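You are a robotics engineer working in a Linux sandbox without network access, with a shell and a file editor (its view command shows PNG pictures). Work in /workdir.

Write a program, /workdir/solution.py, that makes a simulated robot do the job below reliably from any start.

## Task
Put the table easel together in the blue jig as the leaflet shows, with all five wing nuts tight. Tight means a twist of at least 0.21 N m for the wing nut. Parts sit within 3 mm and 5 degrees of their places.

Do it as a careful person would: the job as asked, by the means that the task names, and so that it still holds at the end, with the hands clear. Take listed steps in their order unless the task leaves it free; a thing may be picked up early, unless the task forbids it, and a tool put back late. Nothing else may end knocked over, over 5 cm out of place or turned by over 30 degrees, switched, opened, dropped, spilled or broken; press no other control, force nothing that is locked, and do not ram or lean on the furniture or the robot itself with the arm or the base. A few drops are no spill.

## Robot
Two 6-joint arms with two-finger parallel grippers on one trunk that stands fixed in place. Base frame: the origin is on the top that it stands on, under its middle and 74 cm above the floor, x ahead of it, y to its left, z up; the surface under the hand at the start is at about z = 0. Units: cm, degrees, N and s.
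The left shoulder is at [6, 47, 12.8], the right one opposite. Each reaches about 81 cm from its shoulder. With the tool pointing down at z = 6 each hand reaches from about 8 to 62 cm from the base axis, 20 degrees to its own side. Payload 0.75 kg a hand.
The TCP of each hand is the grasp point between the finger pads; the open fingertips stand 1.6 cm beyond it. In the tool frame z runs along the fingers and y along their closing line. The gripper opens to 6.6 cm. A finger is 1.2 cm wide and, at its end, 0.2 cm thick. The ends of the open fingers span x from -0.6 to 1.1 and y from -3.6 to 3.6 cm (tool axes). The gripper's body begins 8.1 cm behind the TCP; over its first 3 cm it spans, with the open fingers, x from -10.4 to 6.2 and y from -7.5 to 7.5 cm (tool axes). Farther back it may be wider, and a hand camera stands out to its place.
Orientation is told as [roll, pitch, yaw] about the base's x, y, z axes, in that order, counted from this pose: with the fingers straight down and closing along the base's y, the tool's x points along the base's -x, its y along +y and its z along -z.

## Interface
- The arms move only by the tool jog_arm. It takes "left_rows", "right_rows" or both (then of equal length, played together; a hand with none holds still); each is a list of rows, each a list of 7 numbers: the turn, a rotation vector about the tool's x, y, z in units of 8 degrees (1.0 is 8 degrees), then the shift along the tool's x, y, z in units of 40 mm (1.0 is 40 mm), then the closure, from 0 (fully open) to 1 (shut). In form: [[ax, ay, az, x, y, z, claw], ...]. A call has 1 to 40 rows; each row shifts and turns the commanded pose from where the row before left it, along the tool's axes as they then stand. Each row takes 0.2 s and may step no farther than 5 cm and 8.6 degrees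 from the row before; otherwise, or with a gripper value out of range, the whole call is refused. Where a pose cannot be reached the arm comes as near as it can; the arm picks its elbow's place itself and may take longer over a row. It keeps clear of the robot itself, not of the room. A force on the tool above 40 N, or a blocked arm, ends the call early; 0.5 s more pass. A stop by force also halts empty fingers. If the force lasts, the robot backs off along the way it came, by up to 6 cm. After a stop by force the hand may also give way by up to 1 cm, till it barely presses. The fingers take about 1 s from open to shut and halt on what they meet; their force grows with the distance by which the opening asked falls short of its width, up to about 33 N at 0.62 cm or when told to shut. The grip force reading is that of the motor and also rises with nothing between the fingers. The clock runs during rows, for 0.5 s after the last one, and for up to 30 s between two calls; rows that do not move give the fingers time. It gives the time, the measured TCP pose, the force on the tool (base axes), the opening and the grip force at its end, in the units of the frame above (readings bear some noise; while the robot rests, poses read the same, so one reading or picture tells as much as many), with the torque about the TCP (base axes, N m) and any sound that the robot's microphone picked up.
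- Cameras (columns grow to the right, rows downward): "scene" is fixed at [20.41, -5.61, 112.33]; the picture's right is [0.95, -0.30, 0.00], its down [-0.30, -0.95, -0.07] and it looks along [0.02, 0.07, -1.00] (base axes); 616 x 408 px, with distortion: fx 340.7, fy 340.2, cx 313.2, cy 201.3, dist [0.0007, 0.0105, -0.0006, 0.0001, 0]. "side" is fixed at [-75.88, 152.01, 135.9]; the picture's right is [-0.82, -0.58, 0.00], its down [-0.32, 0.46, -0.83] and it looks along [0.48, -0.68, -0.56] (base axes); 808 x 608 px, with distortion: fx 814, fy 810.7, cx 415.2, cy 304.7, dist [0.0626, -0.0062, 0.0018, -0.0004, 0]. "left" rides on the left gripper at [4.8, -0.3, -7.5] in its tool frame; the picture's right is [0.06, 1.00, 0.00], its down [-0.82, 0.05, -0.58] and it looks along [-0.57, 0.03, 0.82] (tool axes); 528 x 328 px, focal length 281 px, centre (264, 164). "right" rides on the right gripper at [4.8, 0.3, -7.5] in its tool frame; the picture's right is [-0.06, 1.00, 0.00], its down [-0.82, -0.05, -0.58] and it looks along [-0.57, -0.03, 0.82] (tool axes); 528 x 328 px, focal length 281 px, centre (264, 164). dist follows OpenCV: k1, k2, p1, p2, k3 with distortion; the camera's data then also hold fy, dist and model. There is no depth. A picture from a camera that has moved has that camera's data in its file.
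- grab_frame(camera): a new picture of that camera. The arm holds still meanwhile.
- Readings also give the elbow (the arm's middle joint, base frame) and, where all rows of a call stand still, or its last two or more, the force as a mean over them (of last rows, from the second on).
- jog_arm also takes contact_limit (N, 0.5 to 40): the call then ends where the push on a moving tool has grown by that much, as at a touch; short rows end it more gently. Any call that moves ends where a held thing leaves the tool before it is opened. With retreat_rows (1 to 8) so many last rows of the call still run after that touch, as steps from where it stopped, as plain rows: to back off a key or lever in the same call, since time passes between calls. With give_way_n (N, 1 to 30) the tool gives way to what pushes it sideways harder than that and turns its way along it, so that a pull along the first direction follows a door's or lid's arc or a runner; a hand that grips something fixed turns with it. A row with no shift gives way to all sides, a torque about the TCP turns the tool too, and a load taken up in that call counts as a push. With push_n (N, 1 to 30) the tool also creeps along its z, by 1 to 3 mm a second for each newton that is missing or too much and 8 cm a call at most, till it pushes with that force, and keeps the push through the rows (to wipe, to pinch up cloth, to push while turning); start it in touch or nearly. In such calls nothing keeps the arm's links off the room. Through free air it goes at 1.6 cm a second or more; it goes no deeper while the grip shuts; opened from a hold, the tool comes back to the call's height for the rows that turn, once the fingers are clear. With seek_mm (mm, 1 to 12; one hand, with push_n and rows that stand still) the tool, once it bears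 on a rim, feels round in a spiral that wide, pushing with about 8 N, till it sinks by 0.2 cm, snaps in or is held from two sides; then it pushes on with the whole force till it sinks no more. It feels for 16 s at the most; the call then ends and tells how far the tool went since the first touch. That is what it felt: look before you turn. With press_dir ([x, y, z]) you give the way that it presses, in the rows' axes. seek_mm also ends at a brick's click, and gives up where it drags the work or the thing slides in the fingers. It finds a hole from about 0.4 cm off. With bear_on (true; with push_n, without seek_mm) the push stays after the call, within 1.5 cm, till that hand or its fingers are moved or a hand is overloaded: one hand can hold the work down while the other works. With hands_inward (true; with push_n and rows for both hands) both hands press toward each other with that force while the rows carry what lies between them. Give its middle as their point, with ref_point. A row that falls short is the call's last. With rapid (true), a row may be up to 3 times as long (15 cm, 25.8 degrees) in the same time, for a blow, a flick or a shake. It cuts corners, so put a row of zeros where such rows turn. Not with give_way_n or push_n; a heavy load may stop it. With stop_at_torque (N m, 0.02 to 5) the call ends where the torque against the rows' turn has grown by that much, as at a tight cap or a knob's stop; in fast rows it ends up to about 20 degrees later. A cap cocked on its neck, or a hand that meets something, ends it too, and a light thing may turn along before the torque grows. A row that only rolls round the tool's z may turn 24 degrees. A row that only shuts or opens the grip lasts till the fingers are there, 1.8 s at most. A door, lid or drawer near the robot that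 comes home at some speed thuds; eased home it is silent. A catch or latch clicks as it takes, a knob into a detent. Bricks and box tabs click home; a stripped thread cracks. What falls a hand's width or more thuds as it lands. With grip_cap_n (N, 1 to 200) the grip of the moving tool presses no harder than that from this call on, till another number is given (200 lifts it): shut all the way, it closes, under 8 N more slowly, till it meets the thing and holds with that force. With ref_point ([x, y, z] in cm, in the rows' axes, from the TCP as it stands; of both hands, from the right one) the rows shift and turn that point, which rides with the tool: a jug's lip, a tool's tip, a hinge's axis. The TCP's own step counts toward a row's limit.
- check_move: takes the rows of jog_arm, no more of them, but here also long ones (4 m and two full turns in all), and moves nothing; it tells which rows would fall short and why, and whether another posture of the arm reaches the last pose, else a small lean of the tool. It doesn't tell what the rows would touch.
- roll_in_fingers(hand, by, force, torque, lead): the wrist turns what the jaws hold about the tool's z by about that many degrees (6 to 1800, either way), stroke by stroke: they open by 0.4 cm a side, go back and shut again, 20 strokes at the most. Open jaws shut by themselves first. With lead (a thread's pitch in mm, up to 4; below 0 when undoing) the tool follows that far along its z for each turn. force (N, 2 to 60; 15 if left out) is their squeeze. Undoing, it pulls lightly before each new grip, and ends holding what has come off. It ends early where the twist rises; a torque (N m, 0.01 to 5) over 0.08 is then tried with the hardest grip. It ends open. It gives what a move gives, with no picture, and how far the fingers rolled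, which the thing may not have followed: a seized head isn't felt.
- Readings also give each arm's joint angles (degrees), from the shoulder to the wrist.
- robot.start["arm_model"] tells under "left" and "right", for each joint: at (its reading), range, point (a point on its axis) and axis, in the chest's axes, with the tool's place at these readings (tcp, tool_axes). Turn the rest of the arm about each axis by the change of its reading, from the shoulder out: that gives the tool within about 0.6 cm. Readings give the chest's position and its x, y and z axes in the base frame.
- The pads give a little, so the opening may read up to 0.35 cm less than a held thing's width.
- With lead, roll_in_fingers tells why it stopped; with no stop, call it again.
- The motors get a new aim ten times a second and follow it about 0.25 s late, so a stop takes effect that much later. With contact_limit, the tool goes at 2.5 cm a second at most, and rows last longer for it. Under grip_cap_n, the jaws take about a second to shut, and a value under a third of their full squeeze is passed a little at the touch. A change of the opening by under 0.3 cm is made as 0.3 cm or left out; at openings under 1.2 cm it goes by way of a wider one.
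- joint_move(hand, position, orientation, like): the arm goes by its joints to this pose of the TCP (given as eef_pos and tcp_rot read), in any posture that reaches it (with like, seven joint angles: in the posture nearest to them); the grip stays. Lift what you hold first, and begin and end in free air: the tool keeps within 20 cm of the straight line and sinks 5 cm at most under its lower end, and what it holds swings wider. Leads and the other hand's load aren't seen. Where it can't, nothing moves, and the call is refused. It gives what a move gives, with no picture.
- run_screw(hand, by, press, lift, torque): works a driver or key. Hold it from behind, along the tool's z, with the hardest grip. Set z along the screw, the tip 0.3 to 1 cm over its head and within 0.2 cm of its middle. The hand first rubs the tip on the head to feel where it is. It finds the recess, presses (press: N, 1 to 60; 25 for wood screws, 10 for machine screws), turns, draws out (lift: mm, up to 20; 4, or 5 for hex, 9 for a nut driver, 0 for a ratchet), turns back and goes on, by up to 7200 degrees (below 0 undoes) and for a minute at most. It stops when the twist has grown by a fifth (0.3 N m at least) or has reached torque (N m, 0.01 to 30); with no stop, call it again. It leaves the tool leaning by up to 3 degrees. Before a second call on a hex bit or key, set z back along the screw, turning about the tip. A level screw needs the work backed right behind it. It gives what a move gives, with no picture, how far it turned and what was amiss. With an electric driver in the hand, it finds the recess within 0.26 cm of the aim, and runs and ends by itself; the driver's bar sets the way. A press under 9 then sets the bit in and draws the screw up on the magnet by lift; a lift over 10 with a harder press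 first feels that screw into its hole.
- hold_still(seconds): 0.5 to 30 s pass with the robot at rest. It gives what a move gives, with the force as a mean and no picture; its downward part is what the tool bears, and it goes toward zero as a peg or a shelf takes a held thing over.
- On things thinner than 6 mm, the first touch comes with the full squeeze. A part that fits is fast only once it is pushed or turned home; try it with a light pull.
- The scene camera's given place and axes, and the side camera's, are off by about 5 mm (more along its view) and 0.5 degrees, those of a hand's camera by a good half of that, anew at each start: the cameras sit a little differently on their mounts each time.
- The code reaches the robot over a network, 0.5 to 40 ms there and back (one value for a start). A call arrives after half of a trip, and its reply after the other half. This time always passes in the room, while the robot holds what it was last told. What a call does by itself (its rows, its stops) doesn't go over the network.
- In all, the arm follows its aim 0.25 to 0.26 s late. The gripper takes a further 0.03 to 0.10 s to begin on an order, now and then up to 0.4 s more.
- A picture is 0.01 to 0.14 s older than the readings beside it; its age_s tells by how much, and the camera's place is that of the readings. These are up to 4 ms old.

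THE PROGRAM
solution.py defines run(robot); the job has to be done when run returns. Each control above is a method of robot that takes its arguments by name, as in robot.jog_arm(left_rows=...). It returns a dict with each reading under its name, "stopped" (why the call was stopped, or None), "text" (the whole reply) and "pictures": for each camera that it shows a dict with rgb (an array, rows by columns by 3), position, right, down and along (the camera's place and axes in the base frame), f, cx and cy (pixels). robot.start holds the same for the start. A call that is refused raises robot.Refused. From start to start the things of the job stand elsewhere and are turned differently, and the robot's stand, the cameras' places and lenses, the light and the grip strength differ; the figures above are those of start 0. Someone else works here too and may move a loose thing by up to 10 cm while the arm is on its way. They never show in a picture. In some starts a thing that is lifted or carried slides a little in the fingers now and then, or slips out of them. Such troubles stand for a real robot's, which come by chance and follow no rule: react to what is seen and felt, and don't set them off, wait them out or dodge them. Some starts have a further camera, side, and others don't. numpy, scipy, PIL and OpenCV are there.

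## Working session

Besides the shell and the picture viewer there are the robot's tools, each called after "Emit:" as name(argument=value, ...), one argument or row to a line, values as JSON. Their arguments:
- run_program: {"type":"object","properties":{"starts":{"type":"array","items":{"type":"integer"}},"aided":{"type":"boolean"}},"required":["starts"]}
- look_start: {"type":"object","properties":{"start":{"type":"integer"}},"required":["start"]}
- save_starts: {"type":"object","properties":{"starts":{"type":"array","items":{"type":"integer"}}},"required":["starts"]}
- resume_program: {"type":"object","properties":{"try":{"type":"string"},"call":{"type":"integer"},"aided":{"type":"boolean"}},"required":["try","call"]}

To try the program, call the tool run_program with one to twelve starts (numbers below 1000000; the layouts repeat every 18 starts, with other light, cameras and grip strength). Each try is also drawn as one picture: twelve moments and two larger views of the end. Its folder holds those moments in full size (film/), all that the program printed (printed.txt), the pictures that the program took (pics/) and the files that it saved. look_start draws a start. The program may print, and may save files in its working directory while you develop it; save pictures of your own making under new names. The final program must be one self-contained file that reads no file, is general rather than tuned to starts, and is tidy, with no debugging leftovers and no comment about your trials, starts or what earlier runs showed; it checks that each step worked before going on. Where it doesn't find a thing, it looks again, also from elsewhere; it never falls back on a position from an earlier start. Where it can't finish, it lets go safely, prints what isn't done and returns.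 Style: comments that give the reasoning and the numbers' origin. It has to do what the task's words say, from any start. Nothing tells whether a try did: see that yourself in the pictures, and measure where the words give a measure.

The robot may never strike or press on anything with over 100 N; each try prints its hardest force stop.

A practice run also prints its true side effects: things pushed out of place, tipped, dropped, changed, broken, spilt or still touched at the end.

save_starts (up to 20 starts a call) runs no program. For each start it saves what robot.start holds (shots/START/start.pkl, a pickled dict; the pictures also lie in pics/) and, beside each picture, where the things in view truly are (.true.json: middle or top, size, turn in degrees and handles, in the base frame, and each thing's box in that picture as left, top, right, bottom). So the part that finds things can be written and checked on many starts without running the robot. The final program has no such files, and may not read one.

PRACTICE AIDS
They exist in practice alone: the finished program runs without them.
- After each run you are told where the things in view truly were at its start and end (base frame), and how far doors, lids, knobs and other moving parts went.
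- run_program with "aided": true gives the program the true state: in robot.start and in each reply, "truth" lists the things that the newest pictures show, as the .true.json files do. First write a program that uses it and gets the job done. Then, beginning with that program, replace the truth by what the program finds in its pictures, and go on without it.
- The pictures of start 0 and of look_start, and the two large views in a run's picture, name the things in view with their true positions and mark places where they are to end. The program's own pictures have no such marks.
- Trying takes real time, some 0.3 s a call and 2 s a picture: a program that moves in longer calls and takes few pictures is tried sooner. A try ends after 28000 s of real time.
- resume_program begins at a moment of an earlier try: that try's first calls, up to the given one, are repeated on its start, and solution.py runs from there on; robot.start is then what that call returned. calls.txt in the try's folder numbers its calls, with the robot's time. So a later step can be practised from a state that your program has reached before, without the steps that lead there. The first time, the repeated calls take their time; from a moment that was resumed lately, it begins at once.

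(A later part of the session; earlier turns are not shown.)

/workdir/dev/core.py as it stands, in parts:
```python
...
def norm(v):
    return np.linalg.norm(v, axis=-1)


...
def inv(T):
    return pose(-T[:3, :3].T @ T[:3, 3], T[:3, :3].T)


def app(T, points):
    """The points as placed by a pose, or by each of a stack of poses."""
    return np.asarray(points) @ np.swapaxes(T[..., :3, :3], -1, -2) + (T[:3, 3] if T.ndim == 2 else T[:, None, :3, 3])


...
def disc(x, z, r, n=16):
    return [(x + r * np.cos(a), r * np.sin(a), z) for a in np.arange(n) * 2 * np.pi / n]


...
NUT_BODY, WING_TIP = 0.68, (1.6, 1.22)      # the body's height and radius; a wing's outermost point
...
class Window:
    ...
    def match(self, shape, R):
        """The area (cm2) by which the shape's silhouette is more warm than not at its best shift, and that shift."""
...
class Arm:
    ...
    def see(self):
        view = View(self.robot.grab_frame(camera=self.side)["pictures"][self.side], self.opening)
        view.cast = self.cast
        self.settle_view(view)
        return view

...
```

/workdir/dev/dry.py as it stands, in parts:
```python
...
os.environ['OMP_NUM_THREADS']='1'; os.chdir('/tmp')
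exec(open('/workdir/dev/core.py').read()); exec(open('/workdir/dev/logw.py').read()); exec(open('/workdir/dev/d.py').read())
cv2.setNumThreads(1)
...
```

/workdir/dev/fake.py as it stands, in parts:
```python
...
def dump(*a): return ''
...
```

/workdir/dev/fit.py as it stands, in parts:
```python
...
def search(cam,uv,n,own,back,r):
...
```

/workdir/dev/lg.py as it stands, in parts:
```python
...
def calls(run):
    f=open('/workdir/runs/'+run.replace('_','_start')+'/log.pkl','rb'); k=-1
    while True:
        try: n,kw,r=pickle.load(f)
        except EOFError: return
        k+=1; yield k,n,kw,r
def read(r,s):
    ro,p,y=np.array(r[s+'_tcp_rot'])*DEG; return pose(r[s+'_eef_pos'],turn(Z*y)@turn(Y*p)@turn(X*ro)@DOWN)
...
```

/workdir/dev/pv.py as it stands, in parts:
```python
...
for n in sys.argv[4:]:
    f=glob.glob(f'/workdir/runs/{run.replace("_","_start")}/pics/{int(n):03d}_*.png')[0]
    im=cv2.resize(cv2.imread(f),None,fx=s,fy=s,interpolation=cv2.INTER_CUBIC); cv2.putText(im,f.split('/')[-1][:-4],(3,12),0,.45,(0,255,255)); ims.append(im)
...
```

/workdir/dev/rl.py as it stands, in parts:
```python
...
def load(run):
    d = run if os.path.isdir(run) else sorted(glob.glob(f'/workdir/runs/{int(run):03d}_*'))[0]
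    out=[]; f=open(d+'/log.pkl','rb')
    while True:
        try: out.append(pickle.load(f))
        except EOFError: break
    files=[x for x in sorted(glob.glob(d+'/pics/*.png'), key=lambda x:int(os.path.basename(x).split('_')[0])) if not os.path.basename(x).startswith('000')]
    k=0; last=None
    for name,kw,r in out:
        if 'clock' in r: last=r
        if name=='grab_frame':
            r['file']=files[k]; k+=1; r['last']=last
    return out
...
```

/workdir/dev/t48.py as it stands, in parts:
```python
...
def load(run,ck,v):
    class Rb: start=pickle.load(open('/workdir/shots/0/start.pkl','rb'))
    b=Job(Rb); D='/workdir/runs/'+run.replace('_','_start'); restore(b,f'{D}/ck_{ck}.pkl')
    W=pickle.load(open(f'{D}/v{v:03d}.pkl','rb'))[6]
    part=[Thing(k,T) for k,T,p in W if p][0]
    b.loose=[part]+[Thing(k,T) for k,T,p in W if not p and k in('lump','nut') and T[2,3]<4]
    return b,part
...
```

View /workdir/v/b288.png

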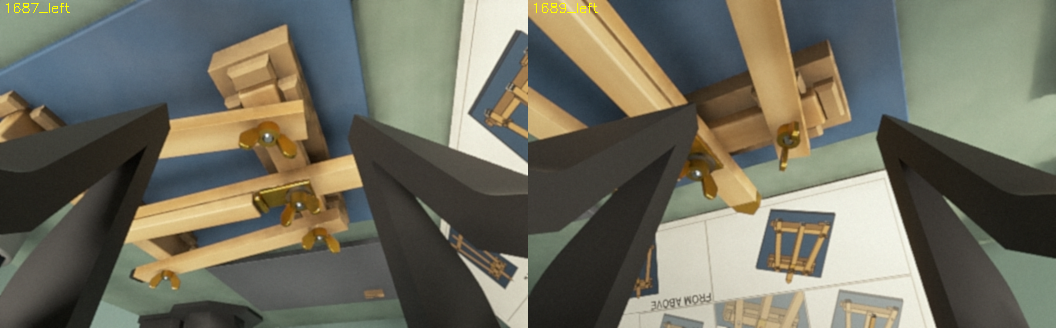

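View /workdir/v/a.png

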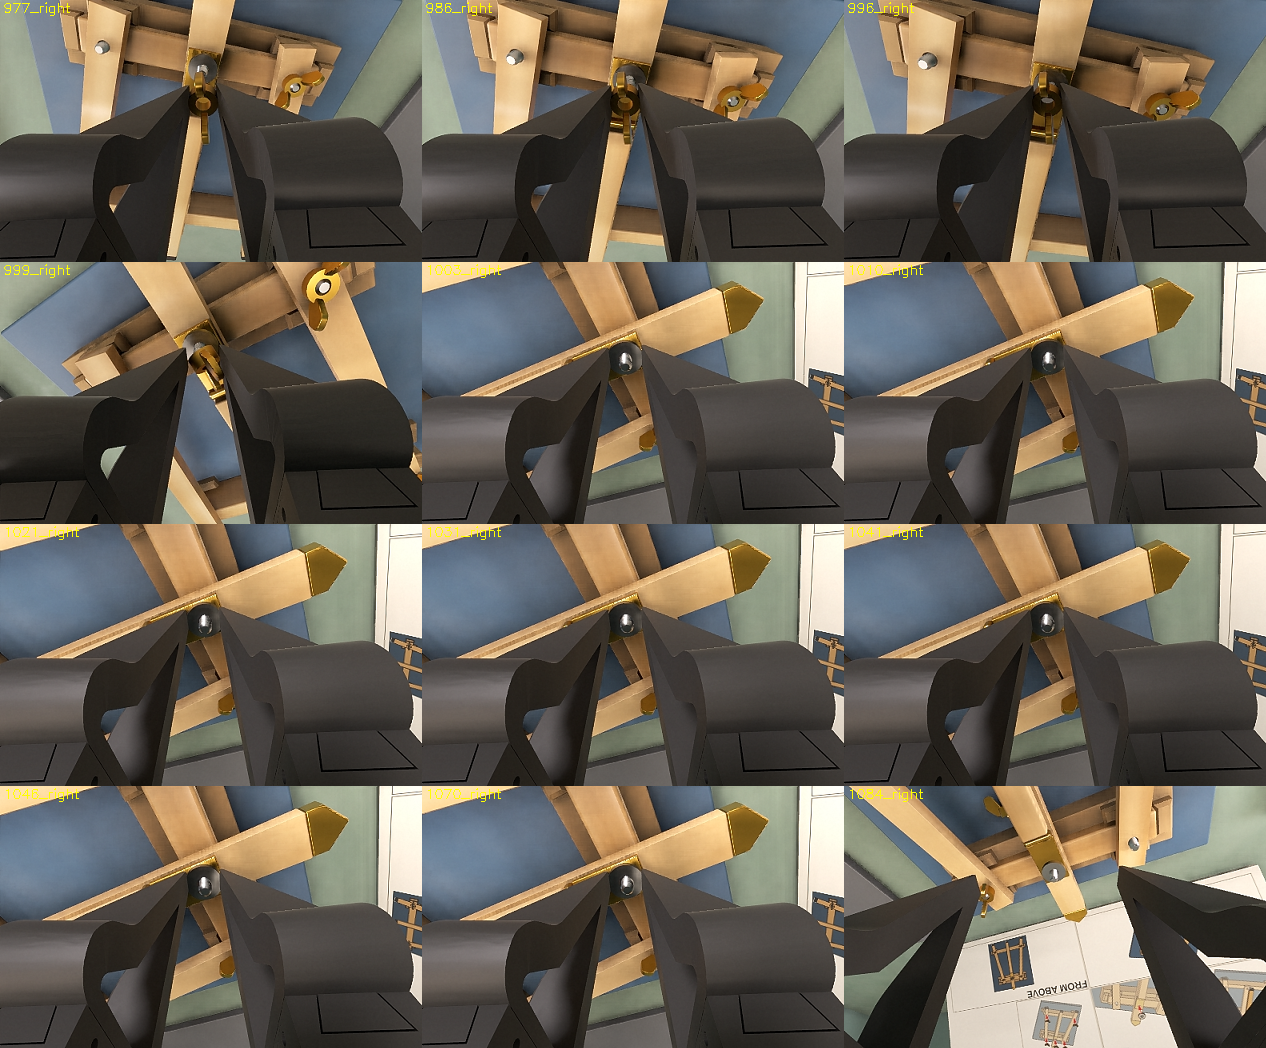

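```bash
cd /workdir; cat > /tmp/z.py <<'EOF'
import sys,glob,cv2,numpy as np
ims=[]
for a in sys.argv[1:]:
    run,ns=a.split(':')
    for n in ns.split(','):
        f=glob.glob(f'/workdir/runs/{run.replace("_","_start")}/pics/{int(n):03d}_*.png')[0]
        im=cv2.imread(f); c=254 if 'right' in f else 274
        im=cv2.resize(im[50:200,c-52:c+52],None,fx=3,fy=3,interpolation=cv2.INTER_CUBIC); im=(255*(im/255)**.7).astype(np.uint8); cv2.putText(im,n,(3,14),0,.5,(0,255,255)); ims.append(im)
cols=4; h,w=ims[0].shape[:2]; M=np.zeros((-(-len(ims)//cols)*h,cols*w,3),np.uint8)
for k,i in enumerate(ims): M[k//cols*h:k//cols*h+h,k%cols*w:k%cols*w+w]=i
cv2.imwrite('/workdir/v/a.png',M)
EOF
python /tmp/z.py 047_291:977,986,996,999,1239,1243,1264,1267; python - <<'EOF'
import json,glob,numpy as np
for n in (977,986,996,999,1003,1239,1243,1264,1267,1272):
    j=json.load(open(glob.glob(f'/workdir/runs/047_start291/pics/{n}_*.json')[0])); print(n,{k:v for k,v in j.items() if k in('position','along','right','age_s')})
EOF
sed -n '918,941p' runs/047_start291/calls.txt | cut -d' ' -f1,2 | tr '\n' ';'
```

```text
977 {'position': [48.83, -6.12, 19.7], 'right': [0.061, -0.9981, 0.0055], 'along': [-0.5519, -0.0384, -0.833], 'age_s': 0.107}
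986 {'position': [48.75, -5.82, 17.68], 'right': [0.0622, -0.9981, 0.0078], 'along': [-0.5531, -0.041, -0.8321], 'age_s': 0.103}
996 {'position': [48.65, -5.88, 16.76], 'right': [0.0667, -0.9978, -0.0005], 'along': [-0.5479, -0.0362, -0.8357], 'age_s': 0.109}
999 {'position': [47.66, -9.03, 16.75], 'right': [-0.5861, -0.8101, -0.018], 'along': [-0.4396, 0.3366, -0.8328], 'age_s': 0.109}
1003 {'position': [46.73, -2.08, 16.48], 'right': [0.8558, -0.5164, 0.0299], 'along': [-0.2676, -0.4916, -0.8286], 'age_s': 0.096}
1239 {'position': [49.14, -5.95, 19.67], 'right': [0.0607, -0.9982, 0.0081], 'along': [-0.553, -0.0404, -0.8322], 'age_s': 0.095}
1243 {'position': [48.74, -5.76, 17.36], 'right': [0.0722, -0.9972, 0.0196], 'along': [-0.5603, -0.0568, -0.8263], 'age_s': 0.109}
1264 {'position': [48.84, -5.94, 16.6], 'right': [0.0747, -0.9972, -0.0024], 'along': [-0.5394, -0.0384, -0.8412], 'age_s': 0.094}
1267 {'position': [47.95, -8.97, 16.79], 'right': [-0.5802, -0.8136, -0.0382], 'along': [-0.4243, 0.3419, -0.8384], 'age_s': 0.114}
1272 {'position': [46.49, -2.09, 16.75], 'right': [0.8594, -0.5095, 0.0428], 'along': [-0.2494, -0.4909, -0.8348], 'age_s': 0.088}
918 1195.9;919 1196.9;920 1197.8;921 1198.7;922 1199.6;923 1200.5;924 1201.4;925 1202.3;926 1203.2;927 1203.2;928 1204.2;929 1205.1;930 1206.0;931 1206.9;932 1207.8;933 1208.7;934 1209.6;935 1210.5;936 1211.4;937 1211.5;938 1213.0;939 1214.5;940 1214.5;941 1217.4;
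```

View /workdir/v/a.png

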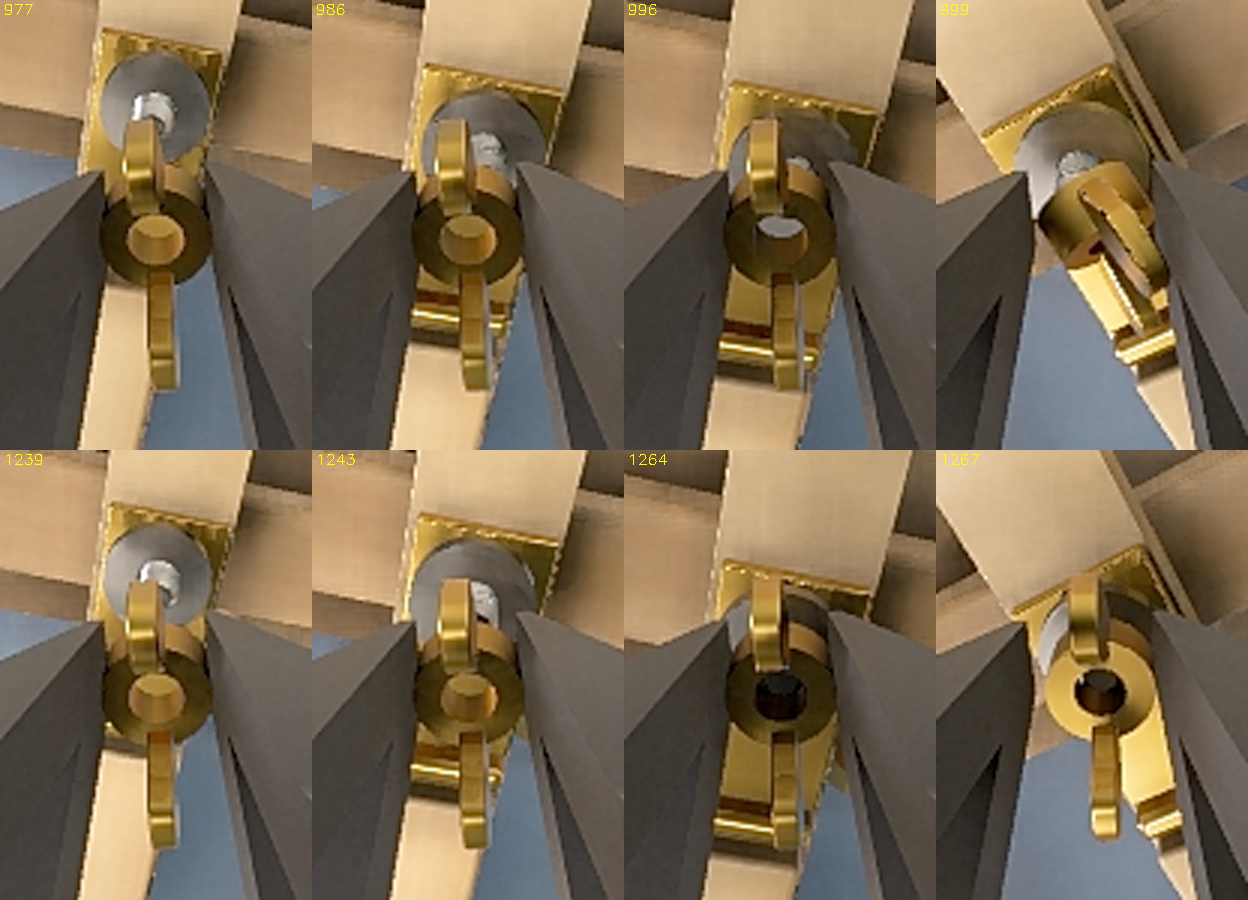

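```bash
cd /workdir; cat > /tmp/homes.py <<'EOF'
import glob,re,json,pickle,numpy as np,cv2,os
out=[]
for d in sorted(glob.glob('/workdir/runs/03[5-8]_start*')+glob.glob('/workdir/runs/047_start*')):
    if not os.path.exists(d+'/calls.txt'): continue
    C=[(float(l.split()[1]),l.split()[3]) for l in open(d+'/calls.txt') if re.match(r'\d+ [\d.]+ s ',l)]
    P=sorted([f for f in glob.glob(d+'/pics/*.png') if not os.path.basename(f).startswith('000')],key=lambda f:int(os.path.basename(f).split('_')[0]))
    G=[k for k,c in enumerate(C) if c[1]=='grab_frame']
    if len(G)!=len(P): print('skip',d,len(G),len(P)); continue
    for i in range(1,len(G)-1):
        if G[i+1]-G[i]==3 and G[i]-G[i-1]>3 and C[G[i]][0]>500:
            a,b=[json.load(open(P[j][:-4]+'.json')) for j in (i,i+1)]
            ang=np.degrees(np.arccos(np.clip(np.dot(a['right'],b['right']),-1,1)))
            if P[i][-9:]==P[i+1][-9:] and abs(a['position'][2]-b['position'][2])<1 and a['position'][2]<18.5 and 8<ang<48: out.append((P[i-1],P[i],P[i+1]))
pickle.dump(out,open('/tmp/homes.pkl','wb')); print(len(out))
from collections import Counter
print(Counter(p[1].split('/')[3][:3] for p in out))
sel=[p for p in out if p[1].split('/')[3][:3] in('047',)]
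ims=[]
for p in sel:
    im=cv2.imread(p[1]); c=254 if 'right' in p[1] else 274
    im=cv2.resize(im[75:170,c-28:c+28],None,fx=1.9,fy=1.9,interpolation=cv2.INTER_CUBIC); im=(255*(im/255)**.7).astype(np.uint8); cv2.putText(im,p[1].split('/')[3][-3:]+' '+os.path.basename(p[1])[:-10],(1,10),0,.35,(0,255,255)); ims.append(im)
cols=12; h,w=ims[0].shape[:2]; M=np.zeros((-(-len(ims)//cols)*h,cols*w,3),np.uint8)
for k,i in enumerate(ims): M[k//cols*h:k//cols*h+h,k%cols*w:k%cols*w+w]=i
cv2.imwrite('/workdir/v/a.png',M)
EOF
python /tmp/homes.py; grep -h 'home? nut' runs/03[5-7]_start*/notes.txt | wc -l
```

```text
295
Counter({'036': 61, '037': 60, '047': 60, '035': 59, '038': 55})
189
```

View /workdir/v/a.png

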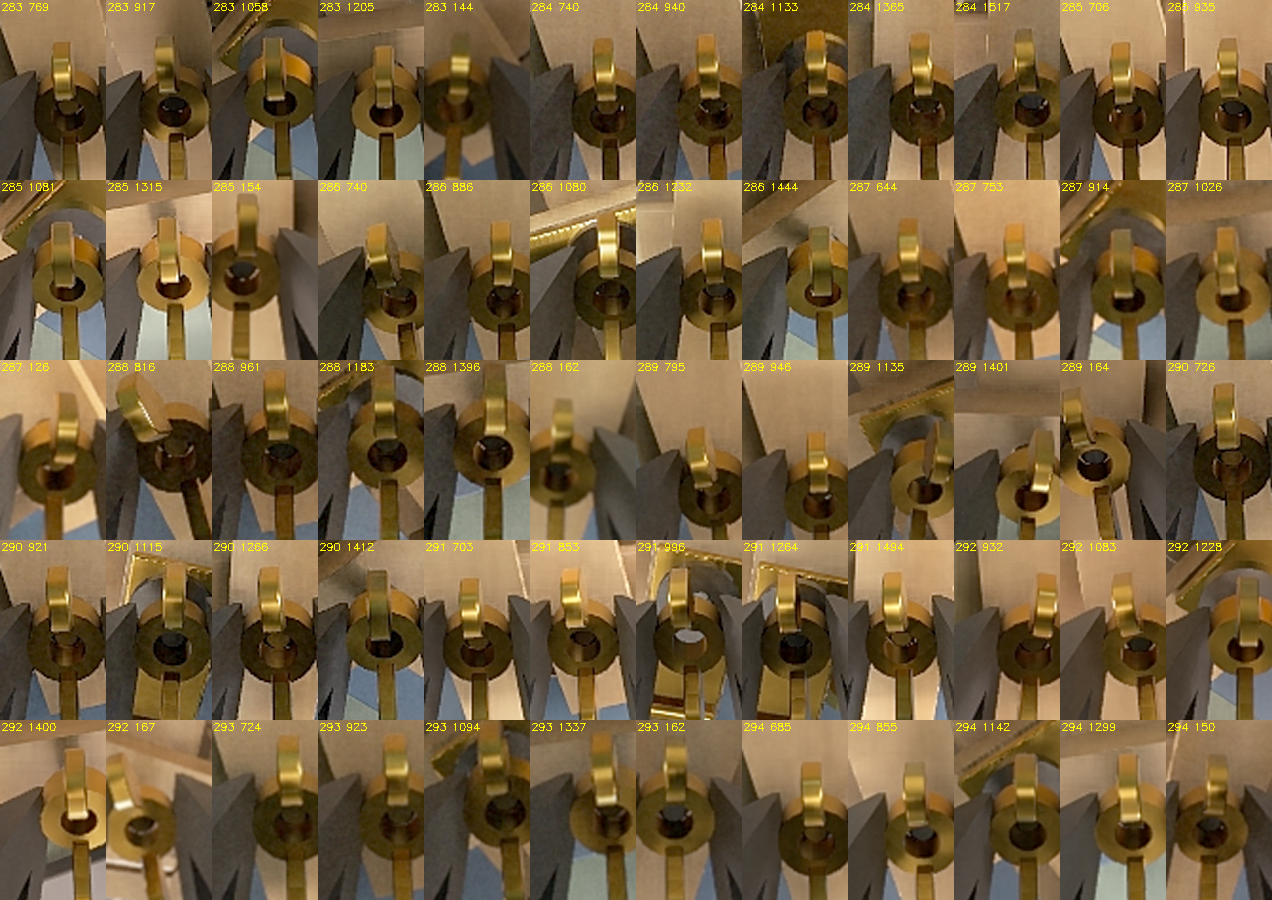

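```bash
cd /workdir; python - <<'EOF'
import glob,re,numpy as np
R=[]
for f in sorted(glob.glob('runs/03[5-7]_start*/notes.txt')):
    L=open(f).read().split('\n')
    for i,l in enumerate(L):
        if 'home? nut' in l:
            off=np.array(re.search(r'off=(\S+)',l)[1].split(','),float)
            lo=[x for x in L[max(0,i-5):i] if 'lowered nut' in x][-1]; short=float(re.search(r'short=(\S+)',lo)[1]); pr=float(re.search(r'pressed=(\S+)',lo)[1])
            tr=re.search(r'tr=\[([^\]]+)\]y(\S+?)t(\d+)',l); z=float(tr[1].split(',')[2]) if tr else 0
            nxt=[x for x in L[i+1:i+5] if re.search('lowered nut|stroke|tight|TROUBLE|settle',x)]
            R.append((f[5:17],np.hypot(*off[:2]),off[2],short,pr,z,'again' if nxt and 'lowered' in nxt[0] else '',int(re.search(r'\[(\d+)',l)[1])))
A=np.array([r[1:6] for r in R]); ok=np.array([r[6]=='' for r in R])
print(ok.sum()); print('pct xy,z,short',np.percentile(A[ok,:3],[2,10,50,90,95,98,100],0).round(2).T)
from collections import Counter
print(Counter(A[ok,4]))
for r in R:
    if r[6] or r[1]>.13 or r[2]<-.15: print(r[0],r[7],' '.join(f'{x:.2f}' for x in r[1:6]),r[6])
EOF
```

```text
182
pct xy,z,short [[ 0.01  0.02  0.06  0.11  0.13  0.15  0.2 ]
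 [-0.19 -0.13 -0.04  0.03  0.05  0.07  0.11]
 [-0.09 -0.04  0.03  0.12  0.14  0.16  0.37]]
Counter({np.float64(7.6): 145, np.float64(8.2): 36, np.float64(8.4): 1})
035_start200 1329 0.09 -0.23 0.26 0.55 7.60 
035_start204 1243 0.05 -0.17 0.15 0.48 8.20 
035_start207 1407 0.09 -0.26 0.07 0.39 8.20 
035_start207 1591 0.15 -0.04 0.08 0.49 7.60 
035_start213 1169 0.10 -0.19 0.14 1.00 7.60 
035_start214 679 0.17 0.01 0.07 0.31 7.60 
035_start214 709 0.20 -0.04 0.21 0.57 7.60 
035_start214 738 0.19 -0.05 0.23 0.79 7.60 again
035_start214 765 0.27 -0.29 0.30 0.31 7.80 again
036_start221 1508 0.05 -0.20 0.16 0.38 7.60 
036_start222 1456 0.06 -0.17 0.12 0.70 7.60 
036_start224 1557 0.15 -0.10 -0.00 1.21 8.20 
036_start224 2203 0.15 0.02 -0.13 1.73 7.60 
036_start232 604 0.23 -0.28 0.28 0.49 7.80 again
036_start234 1053 0.22 -0.28 0.25 0.39 8.40 again
036_start252 1048 0.19 -0.37 0.32 0.68 8.40 again
036_start252 1070 0.15 -0.38 0.37 0.72 8.40 
036_start252 1682 0.13 -0.14 0.03 0.27 7.60 
037_start255 887 0.14 0.03 0.00 0.42 7.60 
037_start256 685 0.21 -0.21 0.17 0.50 7.80 again
037_start256 715 0.23 -0.23 0.19 0.60 7.80 again
037_start270 737 0.13 0.04 0.03 0.31 7.60 
```

```bash
cd /workdir; cat > /tmp/bore.py <<'EOF'
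import os,glob,re,pickle
exec(open('/workdir/dev/core.py').read())
R=[];ims=[]
for f in sorted(glob.glob('/workdir/runs/03[5-7]_start*/notes.txt')):
    L=open(f).read().split('\n')
    for i,l in enumerate(L):
        if 'home? nut' in l:
            off=np.array(re.search(r'off=(\S+)',l)[1].split(','),float)
            tr=re.search(r'tr=\[([^\]]+)\]y(\S+?)t(\d+)',l); z=float(tr[1].split(',')[2]) if tr else 0
            held=[x for x in L[max(0,i-3):i] if 'held nut' in x]
            held=max(held[-2:] if 'held nut' in L[i-2] else held[-1:],key=lambda x:float(re.search(r'nut ([\d.]+)/',x)[1]))
            n=int(re.search(r'#(\d+)',held)[1]); D=pickle.load(open(os.path.dirname(f)+f'/v{n:03d}.pkl','rb'))
            rgb=cv2.imdecode(D[0],1); T,ff,c=D[2],D[4],D[5]; N=[t[1] for t in D[6] if t[2]][0]
            def px(p): q=app(inv(T)@N,np.array(p,float)); return q[...,:2]/q[...,2:]*ff+c
            R.append(dict(run=f[14:26],call=int(re.search(r'\[(\d+)',l)[1]),off=off,rim=z in(7.8,8.4),rgb=rgb,C=inv(T)@N,f=ff,c=c,mid=px((0,0,.34)),z=z))
pickle.dump(R,open('/tmp/bore.pkl','wb'))
for r in R:
    if r['rim'] or norm(r['off'])>.17:
        u,v=np.round(r['mid']).astype(int); im=r['rgb'][v-45:v+25,u-26:u+26,::-1]
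        im=cv2.resize(im,None,fx=3,fy=3,interpolation=cv2.INTER_CUBIC); im=(255*(im/255)**.7).astype(np.uint8); cv2.circle(im,(79,136),1,(0,0,255),-1)
        cv2.putText(im,f"{r['run'][-3:]} {'RIM' if r['rim'] else 'ok'} {norm(r['off']):.2f}",(1,12),0,.45,(0,255,255)); ims.append(im)
cols=8; h,w=ims[0].shape[:2]; M=np.zeros((-(-len(ims)//cols)*h,cols*w,3),np.uint8)
for k,i in enumerate(ims): M[k//cols*h:k//cols*h+h,k%cols*w:k%cols*w+w]=i
cv2.imwrite('/workdir/v/a.png',M); print(len(R),len(ims))
EOF
python /tmp/bore.py
```

```text
189 22
```

View /workdir/v/a.png

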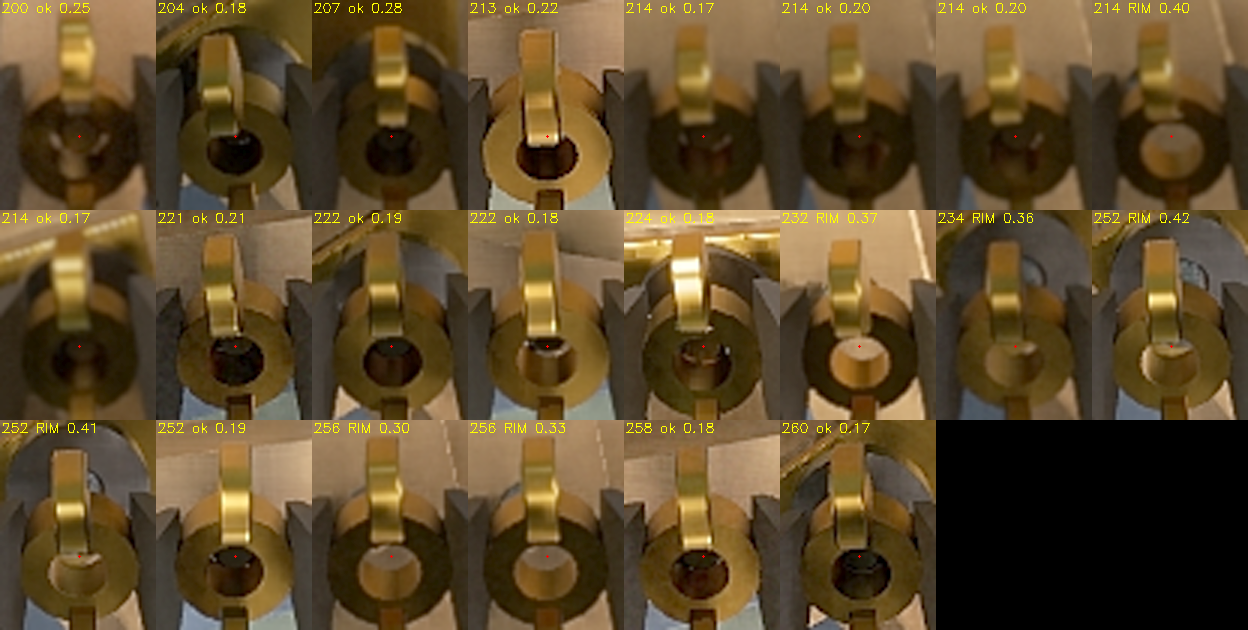

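```bash
cd /workdir; sed -n '/def warmth/,/^class Fit/p' src/30_sight.py | head -60; cat > /tmp/bore2.py <<'EOF'
import os,glob,re,pickle
exec(open('/workdir/dev/core.py').read())
def load(f,held):
    held=max(held,key=lambda x:float(re.search(r'nut ([\d.]+)/',x)[1]))
    n=int(re.search(r'#(\d+)',held)[1]); D=pickle.load(open(os.path.dirname(f)+f'/v{n:03d}.pkl','rb'))
    rgb=cv2.imdecode(D[0],1); T,ff,c=D[2],D[4],D[5]; N=[t[1] for t in D[6] if t[2]][0]
    return cv2.GaussianBlur(rgb.astype(np.float32),(0,0),.7),inv(T)@N,ff,c
def samp(V,p):
    q=app(V[1],np.array(p,float)); q=q[...,:2]/q[...,2:]*V[2]+V[3]
    return cv2.remap(V[0],q[None,:,0].astype(np.float32),q[None,:,1].astype(np.float32),cv2.INTER_LINEAR)[0].mean(-1)
R=[]
for f in sorted(glob.glob('/workdir/runs/03[5-7]_start*/notes.txt')):
    L=open(f).read().split('\n')
    for i,l in enumerate(L):
        if 'home? nut' in l:
            off=np.array(re.search(r'off=(\S+)',l)[1].split(','),float)
            tr=re.search(r'tr=\[([^\]]+)\]y(\S+?)t(\d+)',l); z=float(tr[1].split(',')[2]) if tr else 0
            call=lambda x:re.search(r'\[(\d+)',x)[1]
            H=[x for x in L[max(0,i-12):i] if 'held nut' in x]; now=[x for x in H if call(x)==call(l)]; H=[x for x in H if x not in now]; bef=[x for x in H if call(x)==call(H[-1])]
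            R.append((f[14:26],z in(7.8,8.4),off,load(f,bef),load(f,now)))
rim=np.array([r[1] for r in R]); print(rim.sum(),len(R))
for name,pts in dict(top=disc(0,NUT_BODY,.15,8)+[(0,0,NUT_BODY)],mid=disc(0,.5,.12,8)+[(0,0,.5)],axis=[(0,y,z) for y in(-.1,0,.1) for z in(.35,.45,.55,.65)]).items():
  for stat,fn in dict(min=np.min,q25=lambda v:np.percentile(v,25),med=np.median).items():
    q=np.array([fn(samp(r[4],pts))/fn(samp(r[3],pts)) for r in R])
    print(name,stat,'ok',np.sort(q[~rim])[[90,-10,-5,-3,-2,-1]].round(2),'rim',np.sort(q[rim]).round(2))
EOF
python /tmp/bore2.py
```

```text
    def warmth(self):
        """How surely each pixel shows wood or brass: redder than the camera's grey (cast), or a glint."""
        return np.maximum(ramp(self.tones[..., 1] - self.cast, 0.05, 0.11), ramp(self.tones[..., 0], 1.86, 1.92))

    def pixel(self, points):
        own = app(inv(self.T), points)
        return own[..., :2] / np.maximum(own[..., 2:], 0.1) * self.f + self.centre

    def point(self, pixel, z):
        """Where a pixel's ray meets height z."""
        ray = self.T[:3, :3] @ np.r_[(pixel - self.centre) / self.f, 1]
        return self.T[:3, 3] + ray * (z - self.T[2, 3]) / ray[2]

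    def shows(self, pixels):
        u, v = np.moveaxis(np.clip(pixels, 0, self.size - 1).astype(int), -1, 0)
        return ((pixels > 3) & (pixels < self.size - 4)).all(-1) & self.open[v, u]

    def cover(self, thing, materials=None):
        """The thing's silhouette as a mask."""
        mask = np.zeros(self.open.shape, np.uint8)
        for solid in thing.shape.solids:
            if materials is None or solid.material in materials:
                outline = np.clip(self.pixel(app(thing.T, solid.corners)), -3000, 3000) * 8
                cv2.fillConvexPoly(mask, cv2.convexHull(outline.astype(np.int32)), 1, shift=3)
        return mask

    def look_up(self, layer, pixels):
        pixels = pixels.astype(np.float32)
        return cv2.remap(layer, pixels[..., 0], pixels[..., 1], cv2.INTER_LINEAR, borderMode=cv2.BORDER_REPLICATE)


class Outline:
    """The edge points of a thing that a view should show, and the step of tone expected across each."""

    def __init__(self, view, thing, world):
        self.view, self.thing = view, thing
        shape, eye = thing.shape, view.T[:3, 3]
        edges = shape.edges
        toward = app(inv(thing.T), eye) - edges[:, :3]
        first, second = (toward * edges[:, 6:9]).sum(1) > 0, (toward * edges[:, 9:12]).sum(1) > 0
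        rim = first != second
        chosen = np.flatnonzero(np.where(edges[:, 12] > 0, rim, first | second))
        chosen = chosen[view.shows(view.pixel(app(thing.T, edges[chosen, :3])))]

        # Cast a ray through each point: it tells what hides the point, or else what lies behind it.
        points = app(thing.T, edges[chosen, :3])
        rays = unit(points - eye)
        nearest, behind = np.full(len(chosen), np.inf), np.full(len(chosen), TABLE)
        for other in [thing] + [t for t in world if t is not thing]:
            own_eye, own_rays = app(inv(other.T), eye), rays @ other.T[:3, :3]
            to = other.shape.middle - own_eye
            if not (to @ to - (own_rays @ to) ** 2 < other.shape.radius ** 2).any():
                continue
            for k, solid in enumerate(other.shape.solids):
                to = solid.middle - own_eye
                near = to @ to - (own_rays @ to) ** 2 < solid.radius ** 2
                near = np.flatnonzero(near & (shape.owner[chosen] != k) if other is thing else near)
                if len(near):
                    depth = solid.depth_along(own_eye, own_rays[near])
                    behind[near[depth < nearest[near]]] = solid.material
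7 189
top min ok [0.12 0.3  0.38 0.39 1.21 2.56] rim [0.58 0.7  0.71 0.71 0.83 1.14 1.17]
top q25 ok [0.17 0.36 0.53 0.64 1.   2.32] rim [0.7  0.87 0.97 0.99 1.04 1.08 1.38]
top med ok [0.2  0.43 0.83 0.91 0.96 1.69] rim [0.75 0.82 0.83 0.89 1.15 1.23 1.4 ]
mid min ok [0.14 0.48 0.92 1.02 1.24 1.69] rim [0.69 0.71 0.75 0.76 0.93 1.12 1.16]
mid q25 ok [0.16 0.69 1.   1.06 1.18 1.36] rim [0.68 0.7  0.75 0.79 1.03 1.29 1.59]
mid med ok [0.16 0.91 1.   1.09 1.21 1.9 ] rim [0.56 0.69 0.7  0.84 0.94 1.18 1.35]
axis min ok [0.13 0.43 0.88 1.03 1.13 1.76] rim [0.57 0.78 0.8  0.84 1.03 1.17 1.26]
axis q25 ok [0.15 0.59 0.95 1.15 1.3  1.69] rim [0.59 0.73 0.74 0.8  1.29 1.41 1.45]
axis med ok [0.17 0.85 1.01 1.18 1.22 1.8 ] rim [0.58 0.69 0.72 0.84 1.12 1.17 1.21]
```

```bash
cd /workdir; cat >> /tmp/bore2.py <<'EOF'
print('---')
a=np.arange(8)*np.pi/4
def manual(n,u,v,r):
    im=cv2.GaussianBlur(cv2.imread(glob.glob(f'/workdir/runs/047_start291/pics/{n}_*.png')[0]).astype(np.float32),(0,0),.7)
    q=np.r_[np.c_[u+r*36*np.cos(a),v+r*30*np.sin(a)],[[u,v]]].astype(np.float32)
    return cv2.remap(im,q[None,:,0],q[None,:,1],cv2.INTER_LINEAR)[0].mean(-1)
print(manual(986,253.6,129.7,.15).round(),manual(996,253.8,129.5,.15).round(),manual(1243,253.6,131.5,.15).round(),manual(1264,253.8,131,.15).round(),sep='\n')
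pts=disc(0,NUT_BODY,.15,8)+[(0,0,NUT_BODY)]
for name,fn in dict(mean=np.mean,top3=lambda v:np.sort(v)[:5].mean(),mn=np.min).items():
    q=np.array([fn(samp(r[4],pts))/fn(samp(r[3],pts)) for r in R])
    print(name,'ok',np.sort(q[~rim])[[90,-20,-10,-7,-5,-4,-3,-2,-1]].round(2),'rim',np.sort(q[rim]).round(2),'291',fn(manual(996,253.8,129.5,.15))/fn(manual(986,253.6,129.7,.15)))
    print([(r[0][-3:],round(x,2),round(norm(r[2]),2)) for r,x in zip(R,q) if x>.4 and not r[1]])
EOF
python /tmp/bore2.py | sed -n '/---/,$p' | sed 's/np.float[0-9]*//g'
```

```text
---
[61. 50. 44. 44. 41. 69. 70. 70. 42.]
[25. 25. 24. 20. 17. 85. 86. 87. 31.]
[48. 37. 36. 46. 61. 78. 75. 66. 48.]
[4. 1. 2. 2. 1. 9. 8. 7. 5.]
mean ok [0.2  0.38 0.51 0.6  0.75 0.77 0.81 1.   1.76] rim [0.66 0.76 0.79 0.83 1.09 1.16 1.26] 291 0.8129006
[('200', (0.77), (0.07)), ('205', (0.51), (0.06)), ('206', (0.81), (0.08)), ('213', (0.45), (0.03)), ('214', (1.0), (0.2)), ('214', (1.76), (0.2)), ('214', (0.41), (0.02)), ('216', (0.46), (0.09)), ('222', (0.45), (0.18)), ('224', (0.4), (0.18)), ('232', (0.48), (0.07)), ('259', (0.6), (0.09)), ('265', (0.75), (0.07)), ('265', (0.54), (0.09)), ('267', (0.45), (0.06)), ('267', (0.41), (0.15)), ('269', (0.64), (0.04)), ('269', (0.47), (0.05)), ('270', (0.55), (0.08))]
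top3 ok [0.18 0.26 0.36 0.41 0.52 0.6  0.66 1.   1.9 ] rim [0.76 0.8  0.83 0.88 1.1  1.14 1.15] 291 0.5046666
[('200', (0.6), (0.07)), ('206', (0.66), (0.08)), ('214', (1.0), (0.2)), ('214', (1.9), (0.2)), ('259', (0.43), (0.09)), ('261', (0.41), (0.08)), ('265', (0.52), (0.09))]
mn ok [0.12 0.22 0.3  0.32 0.38 0.38 0.39 1.21 2.56] rim [0.58 0.7  0.71 0.71 0.83 1.14 1.17] 291 0.42746034
[('214', (1.21), (0.2)), ('214', (2.56), (0.2))]
```

```bash
cd /workdir; cmp solution.py final_047.py && echo same; wc -l solution.py src/*; diff -r src src_047 && echo srcsame; grep -n "def is_home" -A60 src/60_handle.py
```

```text
same
  2293 solution.py
    13 src/00_head.py
   132 src/10_space.py
   228 src/20_shapes.py
   181 src/30_sight.py
   266 src/35_find.py
   356 src/40_arm.py
   293 src/50_look.py
   528 src/60_handle.py
   329 src/70_job.py
  4619 total
srcsame
466:    def is_home(self, seat, tries):
467-        """Check by a picture what the hand's height cannot tell: a nut may be beside its stud, a slat's end on top of one."""
468-        if self.part.kind in (*RAILS, "washer"):
469-            return True
470-        off = (self.aimed(seat) @ inv(self.hold.G) - self.part.T)[:3, 3]
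471-        note("home?", self.part, off=off, tr=tr(self.part.kind, self.part.middle))
472-        if self.part.kind != "nut":
473-            return norm(off) < 0.45 + 0.1 * tries
474-        # The tall ledge rocks in its guides, so a nut on one of its studs may be 0.2 cm off; one on a stud's rim is also too high.
475-        return norm(off[:2]) < 0.17 + 0.03 * tries and norm(off) < 0.3 + 0.01 * tries
476-
477-    def set_down(self, seat, depth):
478-        """Lower the held part into its seat; depth is how far it sinks once it meets its studs or guides."""
479-        arm, kind = self.hold.arm, self.part.kind
480-        rail, nut = kind in RAILS, kind == "nut"
481-        self.carry(raised(self.jig.T @ seat, depth + 2.6))
482-        # The pictures are least sure along the pads, so later tries feel to either side by what the bevels take in.
483-        for k, side in enumerate((0, 1, -1, 0, 2, -2)):
484-            arm.sink(raised(self.aimed(seat), depth + 1), 0, 0.3)
485-            T = self.aimed(seat)
486-            T = moved(T, unit(T[:3, 0] * (1, 1, 0)) * side * (0 if nut else 0.17 if rail or kind == "prop" else 0.09))
487-            if not arm.reaches(T, arm.opening, 1):
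488-                break
489-            short = arm.sink(raised(T, -0.2), depth + 0.2, 0.09 if kind in LONG_PARTS else 0.07, 7 if rail else 4) - 0.2
490-            note("lowered", self.part, short=short, miss=arm.miss(T), force=arm.force, pressed=arm.pressed)
491-            # A rail with one end on a guide is only 0.35 cm too high in its middle.
492-            if short < (0.22 + 0.03 * k if rail else 0.5) and self.is_home(seat, k):
493-                return
494-            arm.withdraw(depth + 3.2 - short)
495-        raise Trouble(f"the {kind} does not go into its seat")
496-
497-    def put_back(self):
498-        """Lay what is still in the fingers back where it was taken or, failing that, on what is under it."""
499-        for back in (True, False):
500-            if not self.hold:
501-                return
502-            arm, part = self.hold.arm, self.part
503-            part.T = arm.T @ inv(self.hold.G)
504-            try:
505-                arm.grip(0)
506-                if arm.opening < 0.06:
507-                    return
508-                arm.withdraw(2)
509-                self.lay(self.taken_at @ inv(self.hold.G) if back else raised(part.T, -self.room.relief.headroom(part.corners)))
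510-            except Trouble as trouble:
511-                print(f"Trouble with putting the {part.kind} back: {trouble}.")
512-
513-    def recover(self):
514-        """After a mishap: put back what is still held, free the hands, and look at the place afresh."""
515-        if self.taken_at is not None:
516-            self.mishaps.append(self.taken_at)
517-        self.put_back()
518-        place = (self.part or self.jig).middle
519-        if self.part:
520-            self.last_seen[self.part.kind] = place
521-        self.free_hands()
522-        self.review(*self.round_view(place))
523-
524-    def free_hands(self):
525-        self.part = self.hold = self.taken_at = None
526-        for arm in self.busy:
```

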